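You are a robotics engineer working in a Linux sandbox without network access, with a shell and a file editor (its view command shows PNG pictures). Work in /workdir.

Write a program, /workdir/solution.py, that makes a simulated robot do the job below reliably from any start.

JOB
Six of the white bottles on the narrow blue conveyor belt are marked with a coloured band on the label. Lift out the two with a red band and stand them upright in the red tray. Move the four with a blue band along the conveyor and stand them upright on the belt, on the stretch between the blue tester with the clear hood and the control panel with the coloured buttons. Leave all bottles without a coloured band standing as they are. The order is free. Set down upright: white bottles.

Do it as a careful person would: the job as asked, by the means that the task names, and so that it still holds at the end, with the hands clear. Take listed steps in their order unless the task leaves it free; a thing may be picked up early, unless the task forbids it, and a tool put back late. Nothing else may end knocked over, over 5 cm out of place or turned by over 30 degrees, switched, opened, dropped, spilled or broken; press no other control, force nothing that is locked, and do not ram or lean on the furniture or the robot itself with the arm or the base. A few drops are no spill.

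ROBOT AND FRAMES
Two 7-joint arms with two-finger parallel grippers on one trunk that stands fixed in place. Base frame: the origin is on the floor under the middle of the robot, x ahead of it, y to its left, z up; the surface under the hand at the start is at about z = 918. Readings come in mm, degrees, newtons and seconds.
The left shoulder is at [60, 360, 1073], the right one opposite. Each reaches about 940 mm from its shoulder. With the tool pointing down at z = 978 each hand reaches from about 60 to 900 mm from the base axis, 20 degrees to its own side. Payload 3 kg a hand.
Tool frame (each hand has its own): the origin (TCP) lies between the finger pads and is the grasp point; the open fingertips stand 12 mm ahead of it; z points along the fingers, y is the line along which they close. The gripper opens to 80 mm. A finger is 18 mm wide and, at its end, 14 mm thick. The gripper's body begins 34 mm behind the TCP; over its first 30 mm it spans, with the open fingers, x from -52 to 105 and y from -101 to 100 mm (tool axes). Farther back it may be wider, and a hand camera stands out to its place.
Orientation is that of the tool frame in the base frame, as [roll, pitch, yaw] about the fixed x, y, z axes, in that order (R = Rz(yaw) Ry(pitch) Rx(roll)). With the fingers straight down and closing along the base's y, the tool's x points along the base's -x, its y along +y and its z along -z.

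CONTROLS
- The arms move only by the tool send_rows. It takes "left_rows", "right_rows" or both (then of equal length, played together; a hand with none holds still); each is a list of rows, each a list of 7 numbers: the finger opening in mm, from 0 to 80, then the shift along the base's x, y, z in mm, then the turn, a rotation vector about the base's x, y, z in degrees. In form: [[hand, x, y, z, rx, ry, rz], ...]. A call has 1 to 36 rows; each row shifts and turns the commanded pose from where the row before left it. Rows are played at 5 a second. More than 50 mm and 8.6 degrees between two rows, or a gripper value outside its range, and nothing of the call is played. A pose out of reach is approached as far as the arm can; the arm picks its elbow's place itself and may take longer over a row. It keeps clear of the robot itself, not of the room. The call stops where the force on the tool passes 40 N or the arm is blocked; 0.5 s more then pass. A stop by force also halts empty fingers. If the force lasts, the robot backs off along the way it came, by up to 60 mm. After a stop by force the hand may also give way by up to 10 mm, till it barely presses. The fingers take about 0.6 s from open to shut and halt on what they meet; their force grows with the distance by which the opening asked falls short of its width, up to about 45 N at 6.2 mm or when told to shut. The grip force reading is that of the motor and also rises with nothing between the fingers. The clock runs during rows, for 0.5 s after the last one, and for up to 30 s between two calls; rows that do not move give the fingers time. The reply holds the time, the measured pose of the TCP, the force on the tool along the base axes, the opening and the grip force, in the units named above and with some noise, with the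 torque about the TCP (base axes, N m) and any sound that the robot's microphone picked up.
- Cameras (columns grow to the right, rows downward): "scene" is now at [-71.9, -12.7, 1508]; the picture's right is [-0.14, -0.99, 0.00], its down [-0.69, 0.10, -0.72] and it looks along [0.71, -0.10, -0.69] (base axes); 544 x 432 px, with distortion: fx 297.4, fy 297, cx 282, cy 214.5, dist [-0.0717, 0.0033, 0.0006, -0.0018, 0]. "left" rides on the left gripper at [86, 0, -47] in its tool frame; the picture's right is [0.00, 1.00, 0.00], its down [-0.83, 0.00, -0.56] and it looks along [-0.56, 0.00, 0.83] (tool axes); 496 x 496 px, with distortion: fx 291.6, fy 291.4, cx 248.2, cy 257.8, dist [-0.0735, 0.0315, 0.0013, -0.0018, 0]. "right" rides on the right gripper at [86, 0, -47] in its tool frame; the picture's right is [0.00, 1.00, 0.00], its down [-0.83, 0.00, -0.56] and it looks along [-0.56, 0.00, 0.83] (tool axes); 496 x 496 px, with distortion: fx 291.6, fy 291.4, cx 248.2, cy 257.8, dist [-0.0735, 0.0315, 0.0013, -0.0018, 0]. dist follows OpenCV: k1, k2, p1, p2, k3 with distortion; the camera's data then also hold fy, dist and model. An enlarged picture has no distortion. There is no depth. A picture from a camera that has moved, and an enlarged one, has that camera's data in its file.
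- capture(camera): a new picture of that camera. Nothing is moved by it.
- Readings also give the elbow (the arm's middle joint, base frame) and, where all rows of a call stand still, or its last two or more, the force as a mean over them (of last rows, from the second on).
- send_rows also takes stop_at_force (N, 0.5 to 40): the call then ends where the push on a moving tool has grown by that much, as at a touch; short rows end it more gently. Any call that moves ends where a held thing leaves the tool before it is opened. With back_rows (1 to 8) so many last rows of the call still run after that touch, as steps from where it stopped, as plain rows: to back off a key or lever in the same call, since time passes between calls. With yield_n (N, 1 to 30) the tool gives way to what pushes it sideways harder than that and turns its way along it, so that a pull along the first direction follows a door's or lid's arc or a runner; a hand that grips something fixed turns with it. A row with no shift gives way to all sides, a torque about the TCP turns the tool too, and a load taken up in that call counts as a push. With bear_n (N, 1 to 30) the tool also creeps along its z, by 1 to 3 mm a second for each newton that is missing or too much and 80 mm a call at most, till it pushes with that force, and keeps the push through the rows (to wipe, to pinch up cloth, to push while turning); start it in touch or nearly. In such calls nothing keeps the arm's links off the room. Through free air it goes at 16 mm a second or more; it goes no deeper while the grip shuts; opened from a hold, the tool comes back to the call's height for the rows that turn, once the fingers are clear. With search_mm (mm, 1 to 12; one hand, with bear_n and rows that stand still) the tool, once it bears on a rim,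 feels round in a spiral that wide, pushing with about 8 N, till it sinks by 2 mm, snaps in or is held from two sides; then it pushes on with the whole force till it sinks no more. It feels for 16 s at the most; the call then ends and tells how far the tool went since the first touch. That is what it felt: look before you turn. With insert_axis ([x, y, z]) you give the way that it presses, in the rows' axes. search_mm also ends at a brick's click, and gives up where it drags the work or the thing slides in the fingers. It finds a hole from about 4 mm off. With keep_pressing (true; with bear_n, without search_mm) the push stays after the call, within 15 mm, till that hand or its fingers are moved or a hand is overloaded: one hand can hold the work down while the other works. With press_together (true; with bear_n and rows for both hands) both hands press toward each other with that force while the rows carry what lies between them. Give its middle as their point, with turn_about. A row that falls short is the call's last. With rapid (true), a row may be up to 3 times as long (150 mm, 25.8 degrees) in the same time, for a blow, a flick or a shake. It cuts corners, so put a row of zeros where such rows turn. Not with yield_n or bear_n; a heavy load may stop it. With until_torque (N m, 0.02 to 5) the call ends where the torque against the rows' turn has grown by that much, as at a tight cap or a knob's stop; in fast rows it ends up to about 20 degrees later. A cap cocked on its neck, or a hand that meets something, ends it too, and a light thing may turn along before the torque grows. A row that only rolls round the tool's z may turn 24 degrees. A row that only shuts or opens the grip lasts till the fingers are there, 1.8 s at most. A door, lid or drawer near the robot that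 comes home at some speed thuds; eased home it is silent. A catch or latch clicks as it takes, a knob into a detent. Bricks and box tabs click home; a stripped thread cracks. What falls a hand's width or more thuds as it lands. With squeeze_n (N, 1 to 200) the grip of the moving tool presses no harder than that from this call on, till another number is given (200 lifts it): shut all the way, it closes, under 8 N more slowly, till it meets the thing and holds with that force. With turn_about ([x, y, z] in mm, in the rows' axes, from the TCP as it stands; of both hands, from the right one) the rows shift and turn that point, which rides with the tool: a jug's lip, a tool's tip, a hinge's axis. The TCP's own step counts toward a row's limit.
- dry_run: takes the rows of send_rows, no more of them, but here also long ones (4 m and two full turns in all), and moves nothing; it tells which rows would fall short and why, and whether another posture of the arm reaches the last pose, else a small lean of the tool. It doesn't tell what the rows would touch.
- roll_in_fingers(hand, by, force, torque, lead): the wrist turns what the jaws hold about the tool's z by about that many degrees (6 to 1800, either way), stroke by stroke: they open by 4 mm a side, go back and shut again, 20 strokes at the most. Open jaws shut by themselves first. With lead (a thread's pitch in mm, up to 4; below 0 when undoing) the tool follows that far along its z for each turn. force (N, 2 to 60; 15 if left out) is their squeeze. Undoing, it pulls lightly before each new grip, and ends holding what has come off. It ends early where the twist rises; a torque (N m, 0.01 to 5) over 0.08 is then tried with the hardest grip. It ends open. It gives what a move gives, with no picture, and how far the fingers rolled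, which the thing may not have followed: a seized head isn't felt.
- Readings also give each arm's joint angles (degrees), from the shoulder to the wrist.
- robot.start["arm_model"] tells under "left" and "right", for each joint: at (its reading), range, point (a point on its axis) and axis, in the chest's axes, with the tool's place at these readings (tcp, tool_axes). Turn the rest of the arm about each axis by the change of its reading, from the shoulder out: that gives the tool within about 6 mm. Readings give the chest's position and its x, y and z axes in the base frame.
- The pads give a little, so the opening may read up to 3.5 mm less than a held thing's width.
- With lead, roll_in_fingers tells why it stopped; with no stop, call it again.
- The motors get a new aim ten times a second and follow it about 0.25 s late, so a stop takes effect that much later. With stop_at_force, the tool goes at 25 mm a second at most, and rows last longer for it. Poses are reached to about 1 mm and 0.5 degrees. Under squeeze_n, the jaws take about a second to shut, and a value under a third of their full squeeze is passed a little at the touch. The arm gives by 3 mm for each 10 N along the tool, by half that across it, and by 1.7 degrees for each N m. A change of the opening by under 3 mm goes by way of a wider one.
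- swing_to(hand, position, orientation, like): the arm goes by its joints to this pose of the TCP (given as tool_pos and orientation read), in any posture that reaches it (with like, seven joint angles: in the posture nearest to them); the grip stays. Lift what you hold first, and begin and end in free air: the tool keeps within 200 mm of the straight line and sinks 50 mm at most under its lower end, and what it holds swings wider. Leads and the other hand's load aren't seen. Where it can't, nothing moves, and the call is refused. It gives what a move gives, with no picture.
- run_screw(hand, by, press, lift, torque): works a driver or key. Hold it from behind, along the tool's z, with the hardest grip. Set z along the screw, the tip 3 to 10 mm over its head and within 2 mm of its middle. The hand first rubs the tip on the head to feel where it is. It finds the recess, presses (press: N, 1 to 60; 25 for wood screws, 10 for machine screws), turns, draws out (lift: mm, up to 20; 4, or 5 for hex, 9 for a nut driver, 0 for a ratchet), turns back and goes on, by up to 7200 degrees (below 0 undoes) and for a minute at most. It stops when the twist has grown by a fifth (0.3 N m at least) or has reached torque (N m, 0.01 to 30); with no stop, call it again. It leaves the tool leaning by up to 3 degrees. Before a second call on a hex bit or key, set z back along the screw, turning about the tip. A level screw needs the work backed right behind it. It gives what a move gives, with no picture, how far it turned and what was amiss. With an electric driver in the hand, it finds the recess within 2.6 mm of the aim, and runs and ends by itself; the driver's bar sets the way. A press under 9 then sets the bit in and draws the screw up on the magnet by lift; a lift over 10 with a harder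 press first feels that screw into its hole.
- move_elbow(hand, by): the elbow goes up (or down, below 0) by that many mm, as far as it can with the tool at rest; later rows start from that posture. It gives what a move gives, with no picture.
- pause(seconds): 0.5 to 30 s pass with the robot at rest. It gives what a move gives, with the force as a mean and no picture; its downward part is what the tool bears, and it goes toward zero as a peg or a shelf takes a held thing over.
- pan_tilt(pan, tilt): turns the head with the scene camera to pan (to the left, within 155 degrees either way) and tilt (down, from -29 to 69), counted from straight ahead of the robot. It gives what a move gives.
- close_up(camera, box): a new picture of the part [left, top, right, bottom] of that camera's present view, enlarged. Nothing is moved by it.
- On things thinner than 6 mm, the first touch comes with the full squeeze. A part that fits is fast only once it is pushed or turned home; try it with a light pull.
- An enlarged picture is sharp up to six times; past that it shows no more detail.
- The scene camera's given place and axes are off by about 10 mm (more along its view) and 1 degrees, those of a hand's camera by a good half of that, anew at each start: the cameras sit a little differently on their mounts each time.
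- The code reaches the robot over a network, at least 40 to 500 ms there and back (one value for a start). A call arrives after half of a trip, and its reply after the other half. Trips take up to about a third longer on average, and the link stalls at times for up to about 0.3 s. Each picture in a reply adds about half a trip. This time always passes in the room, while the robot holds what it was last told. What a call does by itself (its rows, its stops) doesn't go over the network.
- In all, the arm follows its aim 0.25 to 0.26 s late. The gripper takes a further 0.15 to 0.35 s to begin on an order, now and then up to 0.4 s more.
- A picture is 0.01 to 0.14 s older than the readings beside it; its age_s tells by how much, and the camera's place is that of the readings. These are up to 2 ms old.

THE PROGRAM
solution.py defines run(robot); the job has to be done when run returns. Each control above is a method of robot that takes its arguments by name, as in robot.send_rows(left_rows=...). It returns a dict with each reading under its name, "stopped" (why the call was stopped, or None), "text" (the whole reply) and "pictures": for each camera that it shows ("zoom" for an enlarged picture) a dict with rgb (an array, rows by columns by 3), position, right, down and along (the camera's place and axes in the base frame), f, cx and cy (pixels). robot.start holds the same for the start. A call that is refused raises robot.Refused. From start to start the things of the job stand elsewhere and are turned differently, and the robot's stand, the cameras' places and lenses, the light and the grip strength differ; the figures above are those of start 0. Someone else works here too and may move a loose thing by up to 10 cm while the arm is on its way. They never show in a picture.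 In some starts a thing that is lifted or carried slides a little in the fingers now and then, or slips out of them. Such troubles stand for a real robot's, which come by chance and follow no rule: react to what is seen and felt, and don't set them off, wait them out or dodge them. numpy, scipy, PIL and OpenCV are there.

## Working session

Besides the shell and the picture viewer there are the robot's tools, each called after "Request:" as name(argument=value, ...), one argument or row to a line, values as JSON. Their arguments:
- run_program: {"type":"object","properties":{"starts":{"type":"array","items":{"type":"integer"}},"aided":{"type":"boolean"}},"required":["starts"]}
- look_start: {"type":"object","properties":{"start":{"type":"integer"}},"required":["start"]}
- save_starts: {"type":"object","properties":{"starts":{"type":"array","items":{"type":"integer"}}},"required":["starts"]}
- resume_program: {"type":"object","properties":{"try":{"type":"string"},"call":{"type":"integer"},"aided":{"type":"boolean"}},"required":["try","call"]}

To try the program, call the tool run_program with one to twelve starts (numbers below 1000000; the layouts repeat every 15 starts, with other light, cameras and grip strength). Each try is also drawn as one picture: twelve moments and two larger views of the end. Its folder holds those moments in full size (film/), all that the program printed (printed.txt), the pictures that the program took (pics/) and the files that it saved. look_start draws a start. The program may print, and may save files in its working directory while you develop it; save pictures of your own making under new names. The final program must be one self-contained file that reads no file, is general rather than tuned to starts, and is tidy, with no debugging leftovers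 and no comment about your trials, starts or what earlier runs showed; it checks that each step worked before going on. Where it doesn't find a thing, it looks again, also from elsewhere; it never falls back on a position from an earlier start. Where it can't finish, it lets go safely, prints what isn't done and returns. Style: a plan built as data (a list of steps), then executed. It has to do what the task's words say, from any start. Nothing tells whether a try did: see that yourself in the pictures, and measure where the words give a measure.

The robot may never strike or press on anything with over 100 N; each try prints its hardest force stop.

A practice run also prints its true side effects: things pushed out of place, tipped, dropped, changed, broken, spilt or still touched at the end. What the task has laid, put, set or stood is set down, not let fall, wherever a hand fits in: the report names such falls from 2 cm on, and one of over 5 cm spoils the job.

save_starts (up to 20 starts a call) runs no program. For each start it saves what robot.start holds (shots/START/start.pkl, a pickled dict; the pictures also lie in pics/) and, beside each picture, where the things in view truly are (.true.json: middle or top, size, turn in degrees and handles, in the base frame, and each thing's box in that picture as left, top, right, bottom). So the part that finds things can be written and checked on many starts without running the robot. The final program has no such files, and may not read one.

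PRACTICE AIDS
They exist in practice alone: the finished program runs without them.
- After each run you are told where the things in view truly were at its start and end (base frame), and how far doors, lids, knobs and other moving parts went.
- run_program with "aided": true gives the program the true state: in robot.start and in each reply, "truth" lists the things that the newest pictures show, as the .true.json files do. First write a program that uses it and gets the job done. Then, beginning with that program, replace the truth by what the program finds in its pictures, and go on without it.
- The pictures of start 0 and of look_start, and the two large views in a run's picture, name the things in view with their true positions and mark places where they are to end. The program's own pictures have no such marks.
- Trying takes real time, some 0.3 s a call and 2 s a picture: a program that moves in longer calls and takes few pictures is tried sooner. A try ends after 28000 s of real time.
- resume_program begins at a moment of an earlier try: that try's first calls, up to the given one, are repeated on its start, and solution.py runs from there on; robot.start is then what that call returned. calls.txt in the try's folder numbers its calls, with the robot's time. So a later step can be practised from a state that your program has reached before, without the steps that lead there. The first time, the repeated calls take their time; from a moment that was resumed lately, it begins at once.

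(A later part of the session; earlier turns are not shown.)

```bash
cd /workdir && wc -l src/*.py && cat dev/build.sh && cat src/p1_head.py src/p2_view.py
```

```text
   67 src/p1_head.py
  364 src/p2_view.py
  304 src/p3_world.py
  298 src/p4_paths.py
  116 src/p5_arm.py
  511 src/p6_job.py
 1660 total
#!/bin/bash
# build.sh [mode [state.json]]
cd /workdir; cat src/p*.py > solution.py
if [ -n "$1" ]; then sed "s/@MODE@/$1/" dev/tail.py >> solution.py; echo "_STATE = $( [ -n "$2" ] && cat $2 || echo None )" >> solution.py; fi
python3 -c "import ast;ast.parse(open('solution.py').read())" && wc -l solution.py
"""Sort the banded bottles: red ones into the red tray, blue ones onto the belt's free stretch.

The cameras build a map of bottles, belt, tester, panel and tray. From the map a plan (a list of
steps) is made and executed. Every step is checked; when one fails, the robot looks again and
plans anew. Lengths are in mm, angles in degrees, places in the base frame.
"""
from collections import Counter, namedtuple
from dataclasses import dataclass, field
from functools import lru_cache
from itertools import product

import cv2
import numpy as np
from scipy import ndimage, sparse
from scipy.optimize import least_squares
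from scipy.sparse.csgraph import dijkstra
from scipy.spatial.transform import Rotation

WANTED = {"red": 2, "blue": 4}
BAND_STRENGTH = {"red": (0.2, 0.5), "blue": (0.08, 0.3)}     # from a tint on white paper to the band's own colour

# Heights of the surfaces, and the bottle's measures above its foot.
BENCH_Z, BELT_Z, TRAY_Z = 918.0, 920.0, 921.0
BODY_R, CAP_R = 17.5, 14.0
BAND_H, SHOULDER_H, CAP_H, TOP_H = 31.0, 76.0, 88.5, 96.0
TRAY_HALF, TRAY_RIM_Z = np.array([100.0, 70.0]), 953.0
BELT_HALF = 29.0

# The part of the room that is mapped: lower corner and size.
AREA_MIN, AREA_SIZE = np.array([80.0, -760.0]), (1100, 1520)

UP = np.array([0.0, 0.0, 1.0])


class Trouble(Exception):
    """A step did not work out; the robot has to look again."""


def unit(angle):
    return np.stack([np.cos(np.radians(angle)), np.sin(np.radians(angle))], -1)


def normed(vectors):
    return vectors / (np.linalg.norm(vectors, axis=-1, keepdims=True) + 1e-9)


def heading(vector):
    return np.degrees(np.arctan2(vector[..., 1], vector[..., 0]))


def at_height(xy, z):
    xy = np.asarray(xy, float)
    return np.concatenate([xy[..., :2], np.broadcast_to(np.asarray(z, float)[..., None], xy.shape[:-1] + (1,))], -1)


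def distance(a, b):
    return np.linalg.norm(np.asarray(a)[..., :2] - np.asarray(b)[..., :2], axis=-1)


def grid(*axes):
    return np.stack(np.meshgrid(*axes, indexing="ij"), -1)


def area_grid(step):
    return AREA_MIN + grid(np.arange(0, AREA_SIZE[0], step), np.arange(0, AREA_SIZE[1], step))


# ---------------------------------------------------------------- pictures

class View:
    """One picture with its camera. `mount` is the camera's shared, still changing correction."""

    def __init__(self, picture, mount, hidden_by=()):
        self.mount = mount
        self.given_position = np.array(picture["position"], float)
        self.given_axes = Rotation.from_matrix([picture[k] for k in ("right", "down", "along")]).as_matrix()
        self.focal = np.array([picture["f"], picture.get("fy", picture["f"])])
        self.centre = np.array([picture["cx"], picture["cy"]])
        self.lens = np.array(picture.get("dist", np.zeros(5)), float)
        self.size = np.array(picture["rgb"].shape[1::-1])
        self.hidden_by = hidden_by
        level, red, green = balance(picture["rgb"])
        self.bright = level / max(np.percentile(level, 60), 40)
        self.gold = goldness(level, red, green) * ramp(self.bright, 0.3, 0.5)
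        self.red = np.minimum(red, red - green)
        self.blue = np.minimum(-red, -green)
        self.green = np.minimum(green, green - red)
        self.caps = []

    @property
    def position(self):
        return self.given_position + self.mount[3:] @ self.given_axes

    @property
    def axes(self):
        return Rotation.from_rotvec(self.mount[:3], degrees=True).as_matrix() @ self.given_axes

    def project(self, points):
        local = (np.asarray(points, float) - self.position) @ self.axes.T
        depth = np.maximum(local[..., 2], 1.0)
        x, y = np.clip(local[..., 0] / depth, -1.4, 1.4), np.clip(local[..., 1] / depth, -1.4, 1.4)
        k1, k2, p1, p2, k3 = self.lens
        r2 = x * x + y * y
        radial = 1 + r2 * (k1 + r2 * (k2 + r2 * k3))
        bent = [x * radial + 2 * p1 * x * y + p2 * (r2 + 2 * x * x),
                y * radial + 2 * p2 * x * y + p1 * (r2 + 2 * y * y)]
        return np.stack(bent, -1) * self.focal + self.centre

    def locate(self, pixel, z):
        """The point at height z that a pixel shows."""
        flat = cv2.undistortPoints(((pixel - self.centre) / self.focal).reshape(1, 1, 2), np.eye(3), self.lens)
        ray = np.append(flat.ravel(), 1.0) @ self.axes
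        return self.position + ray * (z - self.position[2]) / ray[2]

    def scale(self, point):
        """Pixels for each mm at a point."""
        return self.focal[0] / max((point - self.position) @ self.axes[2], 1.0)

    def steepness(self, point):
        """The sine of the angle by which the camera looks down on a point."""
        return normed(self.position - point)[2]

    def open_mask(self):
        """Where the picture shows the room, not the robot's own fingers or their load."""
        mask = np.ones(self.size[::-1], np.float32)
        for corners in self.hidden_by:
            cv2.fillConvexPoly(mask, cv2.convexHull(self.project(corners).astype(np.int32)), 0)
        return mask

    def read(self, image, points):
        return pixels(image, self.project(points))

    def shows(self, points):
        return self.read(self.open_mask(), points) > 0.99


def pixels(image, where):
    return ndimage.map_coordinates(image, [where[..., 1], where[..., 0]], order=1, cval=0.0)


def balance(rgb):
    """Brightness, and the log ratios of red and of green to blue, each against grey of that brightness."""
    smooth = cv2.GaussianBlur(rgb.astype(np.float32), (0, 0), 0.7) + 12
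    level = smooth[..., 1]
    ratios = np.log(smooth[..., :2] / smooth[..., 2:])
    some_level, some = level[::3, ::3].ravel(), ratios[::3, ::3].reshape(-1, 2)
    grey = (some_level > 70) & (np.abs(some + [0.12, 0.06]) < [0.3, 0.16]).all(1)
    if grey.sum() > 200:
        shade = np.stack([np.ones_like(some_level), 1 - some_level / 267], -1)[grey]
        weight = np.ones(len(shade))
        for _ in range(6):
            root = np.sqrt(weight)[:, None]
            cast = np.linalg.lstsq(shade * root, some[grey] * root, rcond=None)[0]
            weight = 1 / (1 + (np.linalg.norm(some[grey] - shade @ cast, axis=1) / 0.04) ** 2)
        ratios = ratios - cast[0] - (1 - np.maximum(level, 110) / 267)[..., None] * cast[1]
    ratios = ratios.astype(np.float32)
    return level - 12, ratios[..., 0], ratios[..., 1]


def goldness(level, red, green):
    """0 to 1. Colour fades toward white, so bright pixels count more and glints within gold are filled."""
    yellow = np.minimum(red, green) - np.maximum(np.abs(red - green) - 0.15, 0)
    gold = ramp(yellow / np.clip((262 - level) / 95, 0.28, 1), 0.03, 0.17)
    return np.where(ndimage.binary_fill_holes(gold > 0.5) & (level > 215), 1, gold).astype(np.float32)


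def ramp(values, low, high):
    return np.clip((values - low) / (high - low), 0, 1)


def side_points(view, xy, floor, heights, radius=BODY_R):
    """Points on a standing bottle's side that faces the camera, one row for each height."""
    around = xy + radius * unit(heading(view.position[:2] - xy) + np.linspace(-45, 45, 9))
    return np.array([at_height(around, floor + h) for h in heights])


def cap_outline(view, middle):
    """Evenly spaced pixels on a standing cap's outline, and their outward normals."""
    ring = at_height(unit(np.arange(0, 360, 10)), 0.0)
    rims = np.vstack([middle + ring * r + UP * h for r, h in ((CAP_R, -7.5), (CAP_R, 5.5), (CAP_R - 1.5, 7.3))])
    hull = cv2.convexHull(view.project(rims).astype(np.float32)).reshape(-1, 2)
    hull = np.vstack([hull, hull[:1]])
    run = np.r_[0, np.cumsum(np.linalg.norm(np.diff(hull, axis=0), axis=1))]
    even = np.linspace(0, run[-1], 40, endpoint=False)
    outline = np.stack([np.interp(even, run, hull[:, k]) for k in (0, 1)], -1)
    normals = normed((np.roll(outline, -1, 0) - np.roll(outline, 1, 0))[:, ::-1] * [1, -1])
    return outline, normals * np.sign(((outline - outline.mean(0)) * normals).sum())


def fit_cap(view, gold, visible, middle):
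    """Moves a cap's outline onto the edge of the gold patch. Gives its middle and the share that fits."""
    for span in (8.0, 5.0, 3.0, 3.0):
        outline, normals = cap_outline(view, middle)
        scale = view.scale(middle)
        offsets = np.linspace(-span, span, 41) * scale
        probes = outline[:, None] + normals[:, None] * offsets[:, None]
        profile = pixels(gold, probes)
        fall = -ndimage.gaussian_filter1d(profile, 2, axis=1, order=1, mode="nearest")
        edge = offsets[fall.argmax(1)]
        strength = ramp(profile[:, :20].max(1) - profile[:, 20:].min(1), 0.2, 0.6)
        strength *= (np.abs(edge) < offsets[-1]) * (pixels(visible, probes[:, 20]) > 0.99)
        weight = strength
        for _ in range(5):
            stiffness = normals.T @ (normals * weight[:, None]) + 0.05 * np.eye(2)
            shift = np.linalg.solve(stiffness, normals.T @ (weight * edge))
            miss = (edge - normals @ shift) / max(scale, 0.8)
            weight = strength / (1 + (miss / (0.25 * span)) ** 2)
        middle = view.locate(view.project(middle) + shift, middle[2])
    return middle, float(np.mean(strength * (np.abs(miss) < 1.5)))


Cap = namedtuple("Cap", "pixel fit")


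def gold_spots(view, z):
    """Places at height z where a gold patch of about a cap's size shows, steeply and large enough."""
    places = at_height(area_grid(2.5), z)
    plan = view.read(view.gold * view.open_mask(), places).astype(np.float32)
    blob = cv2.GaussianBlur(plan, (0, 0), 3.0) - cv2.GaussianBlur(plan, (0, 0), 8.0)
    spots = places[(blob == ndimage.maximum_filter(blob, 7)) & (blob > 0.12)]
    return [spot for spot in spots if view.scale(spot) > 0.55 and view.steepness(spot) > 0.38]


def find_caps(view):
    """Finds the gold caps of standing bottles and keeps them in view.caps."""
    gold, visible = view.gold, view.open_mask()
    found = []
    for middle in gold_spots(view, BELT_Z + CAP_H):
        middle, fit = fit_cap(view, gold, visible, middle)
        outline, _ = cap_outline(view, middle)
        inside = view.project(middle) + (outline - view.project(middle)) * np.array([0.35, 0.7])[:, None, None]
        close = view.scale(middle) > 1.5
        filled = pixels(gold, inside).mean() > (0.3 if close else 0.5)
        if fit > 0.5 and filled and (close and fit > 0.8 or has_shoulder(view, middle)):
            found.append((fit, middle))
    kept = []
    for fit, middle in sorted(found, key=lambda cap: -cap[0]):
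        if all(distance(middle, other) > 25 for _, other in kept):
            kept.append((fit, middle))
    view.caps = [Cap(view.project(middle), fit) for fit, middle in kept]


def has_shoulder(view, middle):
    """Whether dark glass shows under a cap, as far as the view can tell."""
    if distance(view.position, middle) < 0.25 * (view.position - middle)[2]:
        return True
    glass = side_points(view, middle[:2], middle[2] - CAP_H, (69, 71), BODY_R - 1)
    seen = view.shows(glass)
    return seen.sum() < 4 or np.percentile(view.read(view.bright, glass)[seen], 25) < 0.5


class Likeness:
    """Tells how well a view agrees with a whole bottle in any pose, part by part."""
    PARTS = (("paper", BODY_R, (8, 12, 16, 20, 23.2)), ("band", BODY_R, (24.8, 26.5, 35.5, 37.2)),
             ("paper", BODY_R, (38.8, 42, 45, 48, 52, 56, 61, 66.2)), ("glass", 16.5, (67.8, 69.5)), ("cap", CAP_R - 0.5, (82.5, 86.5, 90.5, 94.5)))
    INSIDE, OUTSIDE = np.array([-0.95, -0.7, -0.35, 0, 0.35, 0.7, 0.95]), np.array([-1.07, 1.07])

    def __init__(self, view, band):
        self.view = view
        light = ramp(view.bright * np.exp(np.maximum(np.maximum(view.red, view.blue), 0)), 0.3, 0.55)
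        coloured = ramp(getattr(view, band), *BAND_STRENGTH[band]) * light
        colours = {"paper": light * (1 - coloured) * (1 - view.gold), "band": coloured, "glass": 1 - light,
                   "cap": np.maximum(view.gold, 0.4 * light)}
        visible = view.open_mask() > 0
        self.colours = {part: cv2.GaussianBlur(np.where(visible, image, 0.4).astype(np.float32), (0, 0), 1.0)
                        for part, image in colours.items()}

    @staticmethod
    def convinces(shares, least_band=0.4):
        return (shares > [0.75, least_band, 0.85, 0.2, 0.3]).all(-1)

    def __call__(self, feet, axes):
        side = normed(np.cross(axes, self.view.position - feet))
        across = np.r_[self.INSIDE, self.OUTSIDE][:, None]
        around = side[:, None] * across + np.cross(side, axes)[:, None] * np.sqrt(np.maximum(1 - across ** 2, 0))
        shares = []
        for part, radius, heights in self.PARTS:
            middles = feet[:, None] + axes[:, None] * np.array(heights)[:, None]
            seen = self.view.read(self.colours[part], middles[:, :, None] + radius * around[:, None]).mean(1)
            shares.append(seen[:, :-2].mean(1) - (0.3 * seen[:, -2:].mean(1) if part in ("glass", "cap") else 0))
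        return np.stack(shares, -1)


def fit_bottle(judges, foot, axis, shifts, tilts, toll=lambda caps: 0):
    """Shifts a bottle along `shifts` and tilts it about its cap toward `tilts` till it matches the views best."""
    moves = np.array([[*shift, 0, 0, 0] for shift in shifts] + [[0, 0, 0, *tilt] for tilt in tilts], float)
    steps = grid(*[[0, -1, 1]] * len(moves)).reshape(-1, len(moves)) @ moves
    cap = foot + CAP_H * axis
    for size in (4.0, 2.0, 1.0, 0.5):
        for _ in range(6):
            caps, axes = cap + size * steps[:, :3], normed(axis + size * steps[:, 3:] / 55)
            best = (sum(judge(caps - CAP_H * axes, axes).mean(1) for judge in judges) - toll(caps)).argmax()
            cap, axis = caps[best], axes[best]
            if best == 0:
                break
    foot = cap - CAP_H * axis
    return foot, axis, np.array([judge(foot[None], axis[None])[0] for judge in judges])


def find_hanging(view, band, grip, yaw, before):
    """Foot, axis and fit of a bottle that hangs by its cap at `grip`. Since `before` it may have slid and swung."""
    judge, flat = Likeness(view, band), at_height(unit(np.array([yaw, yaw + 90])), 0.0)
    tried = grid(np.arange(0, 21, 2.5), np.arange(-0.8, 0.81, 0.08), np.arange(-0.4, 0.41, 0.08)).reshape(-1, 3)
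    axes = normed(UP + tried[:, 1:] @ flat)
    feet = grip - UP * tried[:, :1] - CAP_H * axes
    scores, guesses = judge(feet, axes).mean(1), [before]
    for _ in range(4):
        best = scores.argmax()
        guesses.append((feet[best], axes[best]))
        scores[np.linalg.norm(feet - feet[best], axis=1) < 14] = 0
    fits = [fit_bottle([judge], foot, axis, [UP, *flat], flat, lambda caps: (distance(caps, grip) / 45) ** 2)
            for foot, axis in guesses]
    foot, axis, shares = max(fits, key=lambda fit: fit[2].mean() - np.linalg.norm(fit[1] - before[1]) / 12)
    return foot, axis, shares[0]


def guess_lying(judge, known, floor):
    """Rough feet and axes of bottles that may lie in a view: a coloured band, paper round it, then glass."""
    view, places = judge.view, at_height(area_grid(4), BELT_Z + 2 * BODY_R - 2)
    plan = {part: ndimage.uniform_filter(view.read(image, places), 2) for part, image in judge.colours.items()}
    bands = places[(plan["band"] > 0.4) & (distance(places, view.position) < 420)]
    for other in known:
        bands = bands[distance(bands, other) > 27]
    axes = at_height(unit(np.arange(0, 360, 10)), 0.0)

    def share(part, heights):
        probes = bands[:, None, None] + axes[:, None] * (np.array(heights) - BAND_H)[:, None]
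        return cells(plan[part], probes, 4)

    scores = share("paper", (15, 47, 58)).min(-1) * share("glass", (70, 74)).max(-1) * (0.5 + share("cap", (86, 92)).max(-1))
    guesses = []
    for k in np.argsort(-scores.max(1, initial=0))[:150]:
        if scores[k].max() > 0.15 and all(distance(bands[k], other) > 22 for other, _ in guesses):
            guesses.append((bands[k], axes[scores[k].argmax()]))
    return [(at_height(band - BAND_H * axis, floor(band) + BODY_R), axis) for band, axis in guesses[:8]]


def find_lying(views, band, known, floor):
    """Foot and axis of a lying bottle with this band, or None. `known` are places of other bottles."""
    judges, found = [Likeness(view, band) for view in views], []
    for judge in judges[-2:]:
        for foot, axis in guess_lying(judge, known, floor):
            foot, axis, shares = fit_bottle(judges, foot, axis, np.eye(3)[:2], [np.cross(UP, axis)])
            if len(views) > 1 and shares.mean() > 0.55:
                propped = fit_bottle(judges, foot, axis, np.eye(3), [np.cross(UP, axis), UP])
                if propped[2].mean() > shares.mean() + 0.04 and propped[0][2] + max(propped[1][2], 0) * CAP_H > foot[2] + 6:
                    foot, axis, shares = propped
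            if Likeness.convinces(shares).sum() >= min(len(views), 2) and abs(axis[2]) < 0.7:
                found.append((shares.mean(), foot, axis))
    return max(found, key=lambda fit: fit[0])[1:] if found else None


def find_pads(views, expected):
    """Pixels of the two finger pads: the dark patches that stay put while the room moves behind them."""
    lightest = np.max([view.bright for view in views], axis=0)
    dark = ndimage.binary_opening(lightest < 0.52, iterations=4)
    labels, count = ndimage.label(dark)
    patches = [np.argwhere(labels == k)[:, ::-1] for k in range(1, count + 1)]
    middles = [patch.mean(0) for patch in patches if 1500 < len(patch) < 6000]
    found = [[m for m in middles if np.linalg.norm(m - pixel) < 70] for pixel in views[0].project(expected)]
    return np.array([near[0] for near in found]) if all(len(near) == 1 for near in found) else None


def adjust(mount, misses):
    """Sets a camera's mount so that misses() becomes small. Gives the typical miss that is left."""
    def all_misses(correction):
        mount[:] = correction
        return np.r_[correction / [1.0, 1.0, 1.0, 12, 12, 20], misses()]

    best = least_squares(all_misses, mount.copy(), loss="soft_l1", f_scale=0.7, x_scale=[1, 1, 1, 5, 5, 5]).x
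    return np.median(np.abs(all_misses(best)[6:]))


def calibrate_hand(views, pads):
    """Corrects a hand camera, so that it sees its own pads in place and its views agree on the caps."""
    pad_pixels = find_pads(views, pads)

    def pad_misses():
        return np.zeros(0) if pad_pixels is None else (views[0].project(pads) - pad_pixels).ravel() / 4

    def cap_misses():
        misses = []
        for track in tracks:
            places = np.array([view.locate(pixel, BELT_Z + CAP_H)[:2] for view, pixel, _ in track])
            trust = np.array([[min(view.scale(place), 1.4) ** 1.5] for view, _, place in track])
            misses.append(((places - (places * trust ** 2).sum(0) / (trust ** 2).sum()) * trust).ravel())
        return np.concatenate(misses)

    if pad_pixels is not None:
        adjust(views[0].mount, pad_misses)
    for gate in (18.0, 6.0):
        sightings = [(view, cap.pixel, view.locate(cap.pixel, BELT_Z + CAP_H))
                     for view in views for cap in view.caps if cap.fit > 0.7]
        tracks = []
        for sighting in sorted(sightings, key=lambda s: -s[0].scale(s[2])):
            near = [track for track in tracks if distance(track[0][2], sighting[2]) < gate]
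            if near:
                near[0].append(sighting)
            else:
                tracks.append([sighting])
        tracks = [track for track in tracks if len(track) > 1]
        if sum(len(track) - 1 for track in tracks) < 5:
            return False
        left_over = adjust(views[0].mount, lambda: np.r_[pad_misses(), cap_misses()])
    return left_over < 0.6


def calibrate_scene(views, known):
    """Corrects the scene camera, so that it sees the known caps in their places."""
    sightings = [(view, cap.pixel) for view in views for cap in view.caps]
    if len(sightings) < 5 or len(known) < 5:
        return False

    def offsets():
        return known[None, :, :2] - np.array([view.locate(pixel, BELT_Z + CAP_H)[:2] for view, pixel in sightings])[:, None]

    shifts = offsets().reshape(-1, 2)
    shifts = shifts[np.linalg.norm(shifts, axis=1) < 90]
    if not len(shifts):
        return False
    shift = max(shifts, key=lambda s: np.exp(-(distance(shifts, s) / 9) ** 2).sum() - np.linalg.norm(s) / 40)
    for gate in (14.0, 8.0):
        gaps = distance(offsets(), shift)
        pairs = [(view, pixel, known[row.argmin()]) for (view, pixel), row in zip(sightings, gaps) if row.min() < gate]
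        if len(pairs) < 5:
            return False
        left_over = adjust(views[0].mount, lambda: np.concatenate([v.project(cap) - pixel for v, pixel, cap in pairs]))
        shift = np.zeros(2)
    return left_over < 1.5
```

```bash
cd /workdir && cat src/p3_world.py
```

```text
# ---------------------------------------------------------------- the map

@dataclass(eq=False)
class Bottle:
    xy: np.ndarray
    error: float = 99.0          # how far off xy may be
    seen: int = 0                # number of the last look that showed it
    votes: dict = field(default_factory=lambda: {"plain": 0.01, "red": 0.0, "blue": 0.0})

    @property
    def band(self):
        return max(self.votes, key=self.votes.get)


@dataclass(eq=False)
class Fallen:
    """A banded bottle that lies on its side."""
    band: str
    foot: np.ndarray
    axis: np.ndarray

    def point(self, height):
        return self.foot + np.asarray(height, float)[..., None] * self.axis


@dataclass
class Frame:
    """A place and a heading on the bench, with local coordinates along and across that heading."""
    origin: np.ndarray
    angle: float

    def to_base(self, local):
        return self.origin + np.asarray(local, float) @ unit(np.array([self.angle, self.angle + 90]))

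    def to_local(self, xy):
        return (np.asarray(xy)[..., :2] - self.origin) @ unit(np.array([self.angle, self.angle + 90])).T


def cells(raster, xy, step=1):
    index = np.rint((xy[..., :2] - AREA_MIN) / step).astype(int)
    return raster[np.clip(index[..., 0], 0, raster.shape[0] - 1), np.clip(index[..., 1], 0, raster.shape[1] - 1)]


def top_view(views, colour, low, high, z):
    """How much of a colour the views show at height z, on a 2 mm raster of the bench."""
    places = at_height(area_grid(2), z)
    total, weight = 0.0, 1e-3
    for view in views:
        where = view.project(places)
        visible = pixels(view.open_mask(), where)
        total = total + visible * pixels(ramp(getattr(view, colour), low, high) * (view.bright > 0.12), where)
        weight = weight + visible
    return total / weight


def best_frame(score, start, stages):
    """Coarse to fine search over (x, y, angle). A stage is (spans, steps, width of the edge probes)."""
    best = np.array(start, float)
    for spans, steps, width in stages:
        tried = best + grid(*[np.arange(-a, a + b / 2, b) for a, b in zip(spans, steps)]).reshape(-1, 3)
        axes = np.stack([unit(tried[:, 2]), unit(tried[:, 2] + 90)], 1)
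        scores = score(lambda raster, local: cells(raster, tried[:, None, :2] + local @ axes, 2), width)
        best = tried[scores >= scores.max() - 0.004].mean(0) if width < 5 else tried[scores.argmax()]
    return Frame(best[:2], best[2]), scores.max()


class World:
    """What is known of the bench. In the belt's frame x runs across it, away from the robot, y along it."""

    def __init__(self):
        self.bottles, self.fallen = [], []
        self.belt = self.tray = None
        self.tester_y = self.panel_y = None
        self.looks = 0

    def marked(self, band=None):
        return [b for b in self.bottles if b.band != "plain" and band in (None, b.band)]

    def forget(self, bottle):
        self.bottles = [b for b in self.bottles if b is not bottle]
        self.fallen = [b for b in self.fallen if b is not bottle]

    def lacks(self, band):
        return len(self.marked(band)) + sum(fallen.band == band for fallen in self.fallen) < WANTED[band]

    def taken(self, skip=None):
        """The places that bottles take up."""
        standing = [bottle.xy for bottle in self.bottles if bottle is not skip]
        return standing + [point[:2] for fallen in self.fallen for point in fallen.point([10, BAND_H, 58, 86])]

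    def floor(self, xy):
        if self.tray and (np.abs(self.tray.to_local(xy)) < TRAY_HALF).all():
            return TRAY_Z
        return BENCH_Z if self.belt and abs(self.belt.to_local(xy)[0]) > BELT_HALF + 8 else BELT_Z

    def stretch(self):
        """From where to where along the belt the blue bottles belong."""
        return self.panel_y + 20, self.tester_y - 82

    def is_home(self, bottle):
        if bottle.band == "red":
            return bool((np.abs(self.tray.to_local(bottle.xy)) < TRAY_HALF - BODY_R).all())
        across, along = self.belt.to_local(bottle.xy)
        return abs(across) < BELT_HALF - BODY_R and self.stretch()[0] + 25 < along < self.stretch()[1] - 25

    def homes(self, band):
        """Places for the bottles with this band, the preferred ones first."""
        if band == "red":
            return self.tray.to_base([[-42, 0], [42, 0], [0, 0], [-55, 25], [55, -25], [-55, -25], [55, 25]])
        far, near = self.stretch()
        along = np.r_[np.linspace(far + 62, near - 58, WANTED["blue"]), np.arange(far + 45, near - 44, 10)]
        return self.belt.to_base([[0, y] for y in along])

    def obstacles(self, skip=None):
        """Everything as upright prisms: (corners, rounding, top)."""
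        def box(x0, x1, y0, y1, top):
            return self.belt.to_base([[x0, y0], [x1, y0], [x1, y1], [x0, y1]]), 0, top

        things = []
        for bottle in self.bottles:
            if bottle is not skip:
                things += [([bottle.xy], BODY_R, BELT_Z + SHOULDER_H), ([bottle.xy], CAP_R, BELT_Z + TOP_H)]
                if bottle.band == "plain" and self.belt and self.belt.to_local(bottle.xy)[0] < -85:
                    things.append(([bottle.xy], 62, 945))                      # the tray that it stands in
        for fallen in self.fallen:
            if fallen is not skip:
                ends = fallen.point([10, TOP_H - 10])
                things.append((ends[:, :2], BODY_R + 2, ends[:, 2].max() + BODY_R))
        if self.tray:
            rim = self.tray.to_base((TRAY_HALF - 3) * [[1, 1], [1, -1], [-1, -1], [-1, 1]])
            things += [([rim[k - 1], rim[k]], 3, TRAY_RIM_Z) for k in range(4)]
        if self.belt:
            things.append(box(90, 450, -900, 900, 1018))                       # glassware and tools behind the belt
            if self.tester_y is None:
                things.append(box(106, 450, -900, 900, 1100))
            else:
                y = self.tester_y
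                things += [box(78, 280, y - 82, y + 82, 984),                  # the tester, its hood and handle
                           box(137, 280, y - 57, y + 57, 1100), box(106, 140, y - 44, y + 44, 1090)]
            if self.panel_y is not None:
                y = self.panel_y
                things += [box(-290, -70, y - 110, y, 1000), box(-290, -70, y - 500, y - 110, 1060),
                           box(48, 72, y - 85, y + 20, 960), box(45, 70, y - 44, y - 17, 1046)]   # gate and lever
        return things

    def heights(self, around, above=0.0, skip=None):
        """A 1 mm raster of the obstacles' tops, each grown sideways and upward."""
        raster = np.full(AREA_SIZE, BENCH_Z, np.float32)
        for corners, rounding, top in sorted(self.obstacles(skip), key=lambda thing: thing[2]):
            corners = np.rint((np.array(corners) - AREA_MIN)[:, ::-1] * 16).astype(np.int32)
            cv2.fillConvexPoly(raster, corners, top + above, shift=4)
            if rounding + around >= 1:
                cv2.polylines(raster, [np.vstack([corners, corners[:1]])], True, top + above,
                              int(round(2 * (rounding + around))), shift=4)
        return raster

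    def clearance(self, places, above, skip=None):
        """How far each place is from the nearest thing that is higher than `above`."""
        free = (self.heights(0.0, skip=skip) <= above).astype(np.uint8)
        return cells(cv2.distanceTransform(free, cv2.DIST_L2, 5), places)

    # ---- what the pictures add

    def absorb(self, view, slack=0.0):
        """Brings the bottles up to date with a view. A view with slack is too coarse to rule one out."""
        self.looks += 1
        unseen = list(self.bottles)
        for cap in sorted(view.caps, key=lambda c: -c.fit):
            middle = view.locate(cap.pixel, BELT_Z + CAP_H)
            middle = view.locate(cap.pixel, self.floor(middle) + CAP_H)
            if self.belt and self.belt.to_local(middle)[0] > 100 + slack:
                continue
            error = slack + (0.3 + 1.5 / view.scale(middle)) / cap.fit ** 2
            bottle = min(self.bottles, key=lambda b: distance(b.xy, middle), default=None)
            if bottle is None or distance(bottle.xy, middle) > 30:
                bottle = Bottle(middle[:2])
                self.bottles.append(bottle)
            elif bottle in unseen:
                unseen.remove(bottle)
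            else:
                continue
            if error < 1.3 * bottle.error or distance(bottle.xy, middle) > 2 * error + 2:
                bottle.xy, bottle.error = middle[:2], error
            bottle.seen = self.looks
        tops, visible = self.heights(-1.0), view.open_mask()

        def in_sight(points, beyond):
            rays = normed(view.position - points)
            along = points[..., None, :] + rays[..., None, :] * np.arange(beyond, 260, 4)[:, None]
            return (cells(tops, along) < along[..., 2]).all(-1) & (view.read(visible, points) > 0.99)

        for bottle in list(self.bottles):
            if bottle not in unseen:
                read_band(view, bottle, self.floor(bottle.xy), in_sight)
            elif not slack:
                lid = at_height(bottle.xy + 9 * unit(np.arange(0, 360, 45)), BELT_Z + TOP_H + 1)
                plain_to_see = view.scale(lid[0]) > 0.6 and view.steepness(lid[0]) > 0.45 and in_sight(lid, 4).all()
                if plain_to_see and view.read(view.gold, lid - 4 * UP).mean() < 0.25:
                    self.forget(bottle)

    def recognise_tilted(self, view, band, unmarked):
        """A bottle that stands askew hides its band from read_band, so new bottles are matched as a whole."""
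        judge = Likeness(view, band)
        for bottle in self.bottles:
            if bottle.seen == self.looks and bottle.band == "plain" and bottle not in unmarked:
                _, axis, shares = fit_bottle([judge], at_height(bottle.xy, self.floor(bottle.xy)), UP, [], np.eye(3)[:2])
                if axis[2] > 0.98 and Likeness.convinces(shares[0], 0.27):
                    bottle.votes[band] = 20.0

    def find_belt(self, views):
        blue = top_view(views, "blue", 0.12, 0.3, BELT_Z)
        along = np.arange(-600, 400, 12.0)

        def score(read, width):
            def line(across):
                return read(blue, np.stack([np.full_like(along, across), along], -1))
            return sum((line(side * (BELT_HALF - width)) - line(side * (BELT_HALF + width))).mean(1) for side in (-1, 1))

        belt, fit = best_frame(score, (750, 0, 0), [((300, 0, 24), (6, 1, 1), 10), ((10, 0, 1.5), (1, 1, 0.15), 3)])
        if fit > 0.08:
            self.belt = belt
        return fit > 0.08

    def find_tester(self, views):
        """The tester is the blue top with a green button and display just behind the belt."""
        blue, green = top_view(views, "blue", 0.08, 0.2, 968), top_view(views, "green", 0.12, 0.3, 972)
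        along = np.arange(-700, 700, 2.0)
        strip = self.belt.to_base(grid(np.arange(80, 136, 4.0), along))
        blue, green = cells(blue, strip, 2), cells(green, strip, 2)
        cover = ramp(np.maximum(blue, green).mean(0), 0.15, 0.45)
        shape = np.r_[-np.ones(15), np.ones(80), -np.ones(15)] / 80
        score = np.convolve(cover, shape, "same") * (np.convolve(green.mean(0), np.ones(80) / 80, "same") > 0.02)
        if score.max() > 0.6:
            self.tester_y = along[score > score.max() - 0.03].mean()
        return score.max() > 0.6

    def find_panel(self, views):
        """The panel begins just before its green button, which has a red one beside it."""
        places = area_grid(2)
        across, along = np.moveaxis(self.belt.to_local(places), -1, 0)
        for view in views:
            green = ndimage.uniform_filter(top_view([view], "green", 0.12, 0.3, 968), 5) > 0.7
            red = ndimage.uniform_filter(top_view([view], "red", 0.25, 0.5, 968), 5) > 0.7
            labels, count = ndimage.label(green & (across > -330) & (across < -80) & (along < self.tester_y - 250))
            for button in sorted((places[labels == k].mean(0) for k in range(1, count + 1)), key=lambda p: -p[1]):
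                if red[distance(places, button - 46 * unit(self.belt.angle + 90)) < 20].any():
                    self.panel_y = self.belt.to_local(button)[1] + 55
                    return True
        return False

    def find_tray(self, views):
        """Fits the tray's outline to the edge of the red patch; parts of it may be hidden."""
        rim, foot = (top_view(views, "red", 0.4, 0.6, z) for z in (TRAY_RIM_Z - 2, BENCH_Z + 2))
        body = ndimage.uniform_filter(rim, 45)
        if body.max() < 0.35:
            return False
        sides = [(np.array(side), t) for side in ((1, 0), (-1, 0), (0, 1), (0, -1))
                 for t in np.linspace(-0.85, 0.85, 9 if side[0] else 13)]
        edge = np.array([(side + t * np.abs(side[::-1])) * TRAY_HALF for side, t in sides])
        outward = np.array([side for side, _ in sides])
        inside = grid(np.linspace(-85, 85, 6), np.linspace(-55, 55, 4)).reshape(-1, 2)

        def score(read, width):
            def red(out):
                return np.minimum(read(rim, edge + outward * out), read(foot, edge + outward * (out - 2)))
            return 0.7 * (red(-width) - red(width)).mean(1) + 0.3 * read(rim, inside).mean(1)

        start = (*area_grid(2)[body > 0.9 * body.max()].mean(0), 0)
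        tray, fit = best_frame(score, start, [((90, 90, 90), (10, 10, 6), 12), ((12, 12, 6), (3, 3, 2), 6),
                                              ((5, 5, 3), (1, 1, 0.75), 3)])
        if self.tray:
            _, as_before = best_frame(score, (*self.tray.origin, self.tray.angle), [((4, 4, 2), (2, 2, 1), 3)])
            if fit > max(as_before + 0.12, 0.4):
                self.move_tray(tray)
        elif fit > 0.55:
            self.tray = tray
        return fit > 0.55

    def move_tray(self, tray):
        """What stands in a tray that was moved has gone with it."""
        tray.angle += 180 * round((self.tray.angle - tray.angle) / 180)
        for bottle in self.bottles:
            if self.floor(bottle.xy) == TRAY_Z:
                bottle.xy, bottle.error = tray.to_base(self.tray.to_local(bottle.xy)), 10.0
        self.tray = tray


def read_band(view, bottle, floor, in_sight):
    """Adds a vote on a standing bottle's band, if enough of its label is in sight."""
    sight = view.position - at_height(bottle.xy, floor + BAND_H)
    slant = np.linalg.norm(sight[:2]) / np.linalg.norm(sight)
    band = side_points(view, bottle.xy, floor, BAND_H + np.array([-4, 0, 4]))
    paper = side_points(view, bottle.xy, floor, (46, 52, 58))
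    on_band, on_paper = in_sight(band, 12), in_sight(paper, 12)
    if 14 * slant * view.scale(band[1, 4]) < 3.5 or on_band.sum() < 10 or on_paper.sum() < 8:
        return
    red, blue = (view.read(colour, band)[on_band] - np.median(view.read(colour, paper)[on_paper])
                 for colour in (view.red, view.blue))
    shares = {"red": np.mean(red > 0.25), "blue": np.mean(blue > 0.15)}
    shares["plain"] = 0.6 * (1 - sum(shares.values()))
    for name in bottle.votes:
        bottle.votes[name] = 0.8 * bottle.votes[name] + shares[name] * on_band.mean()
```

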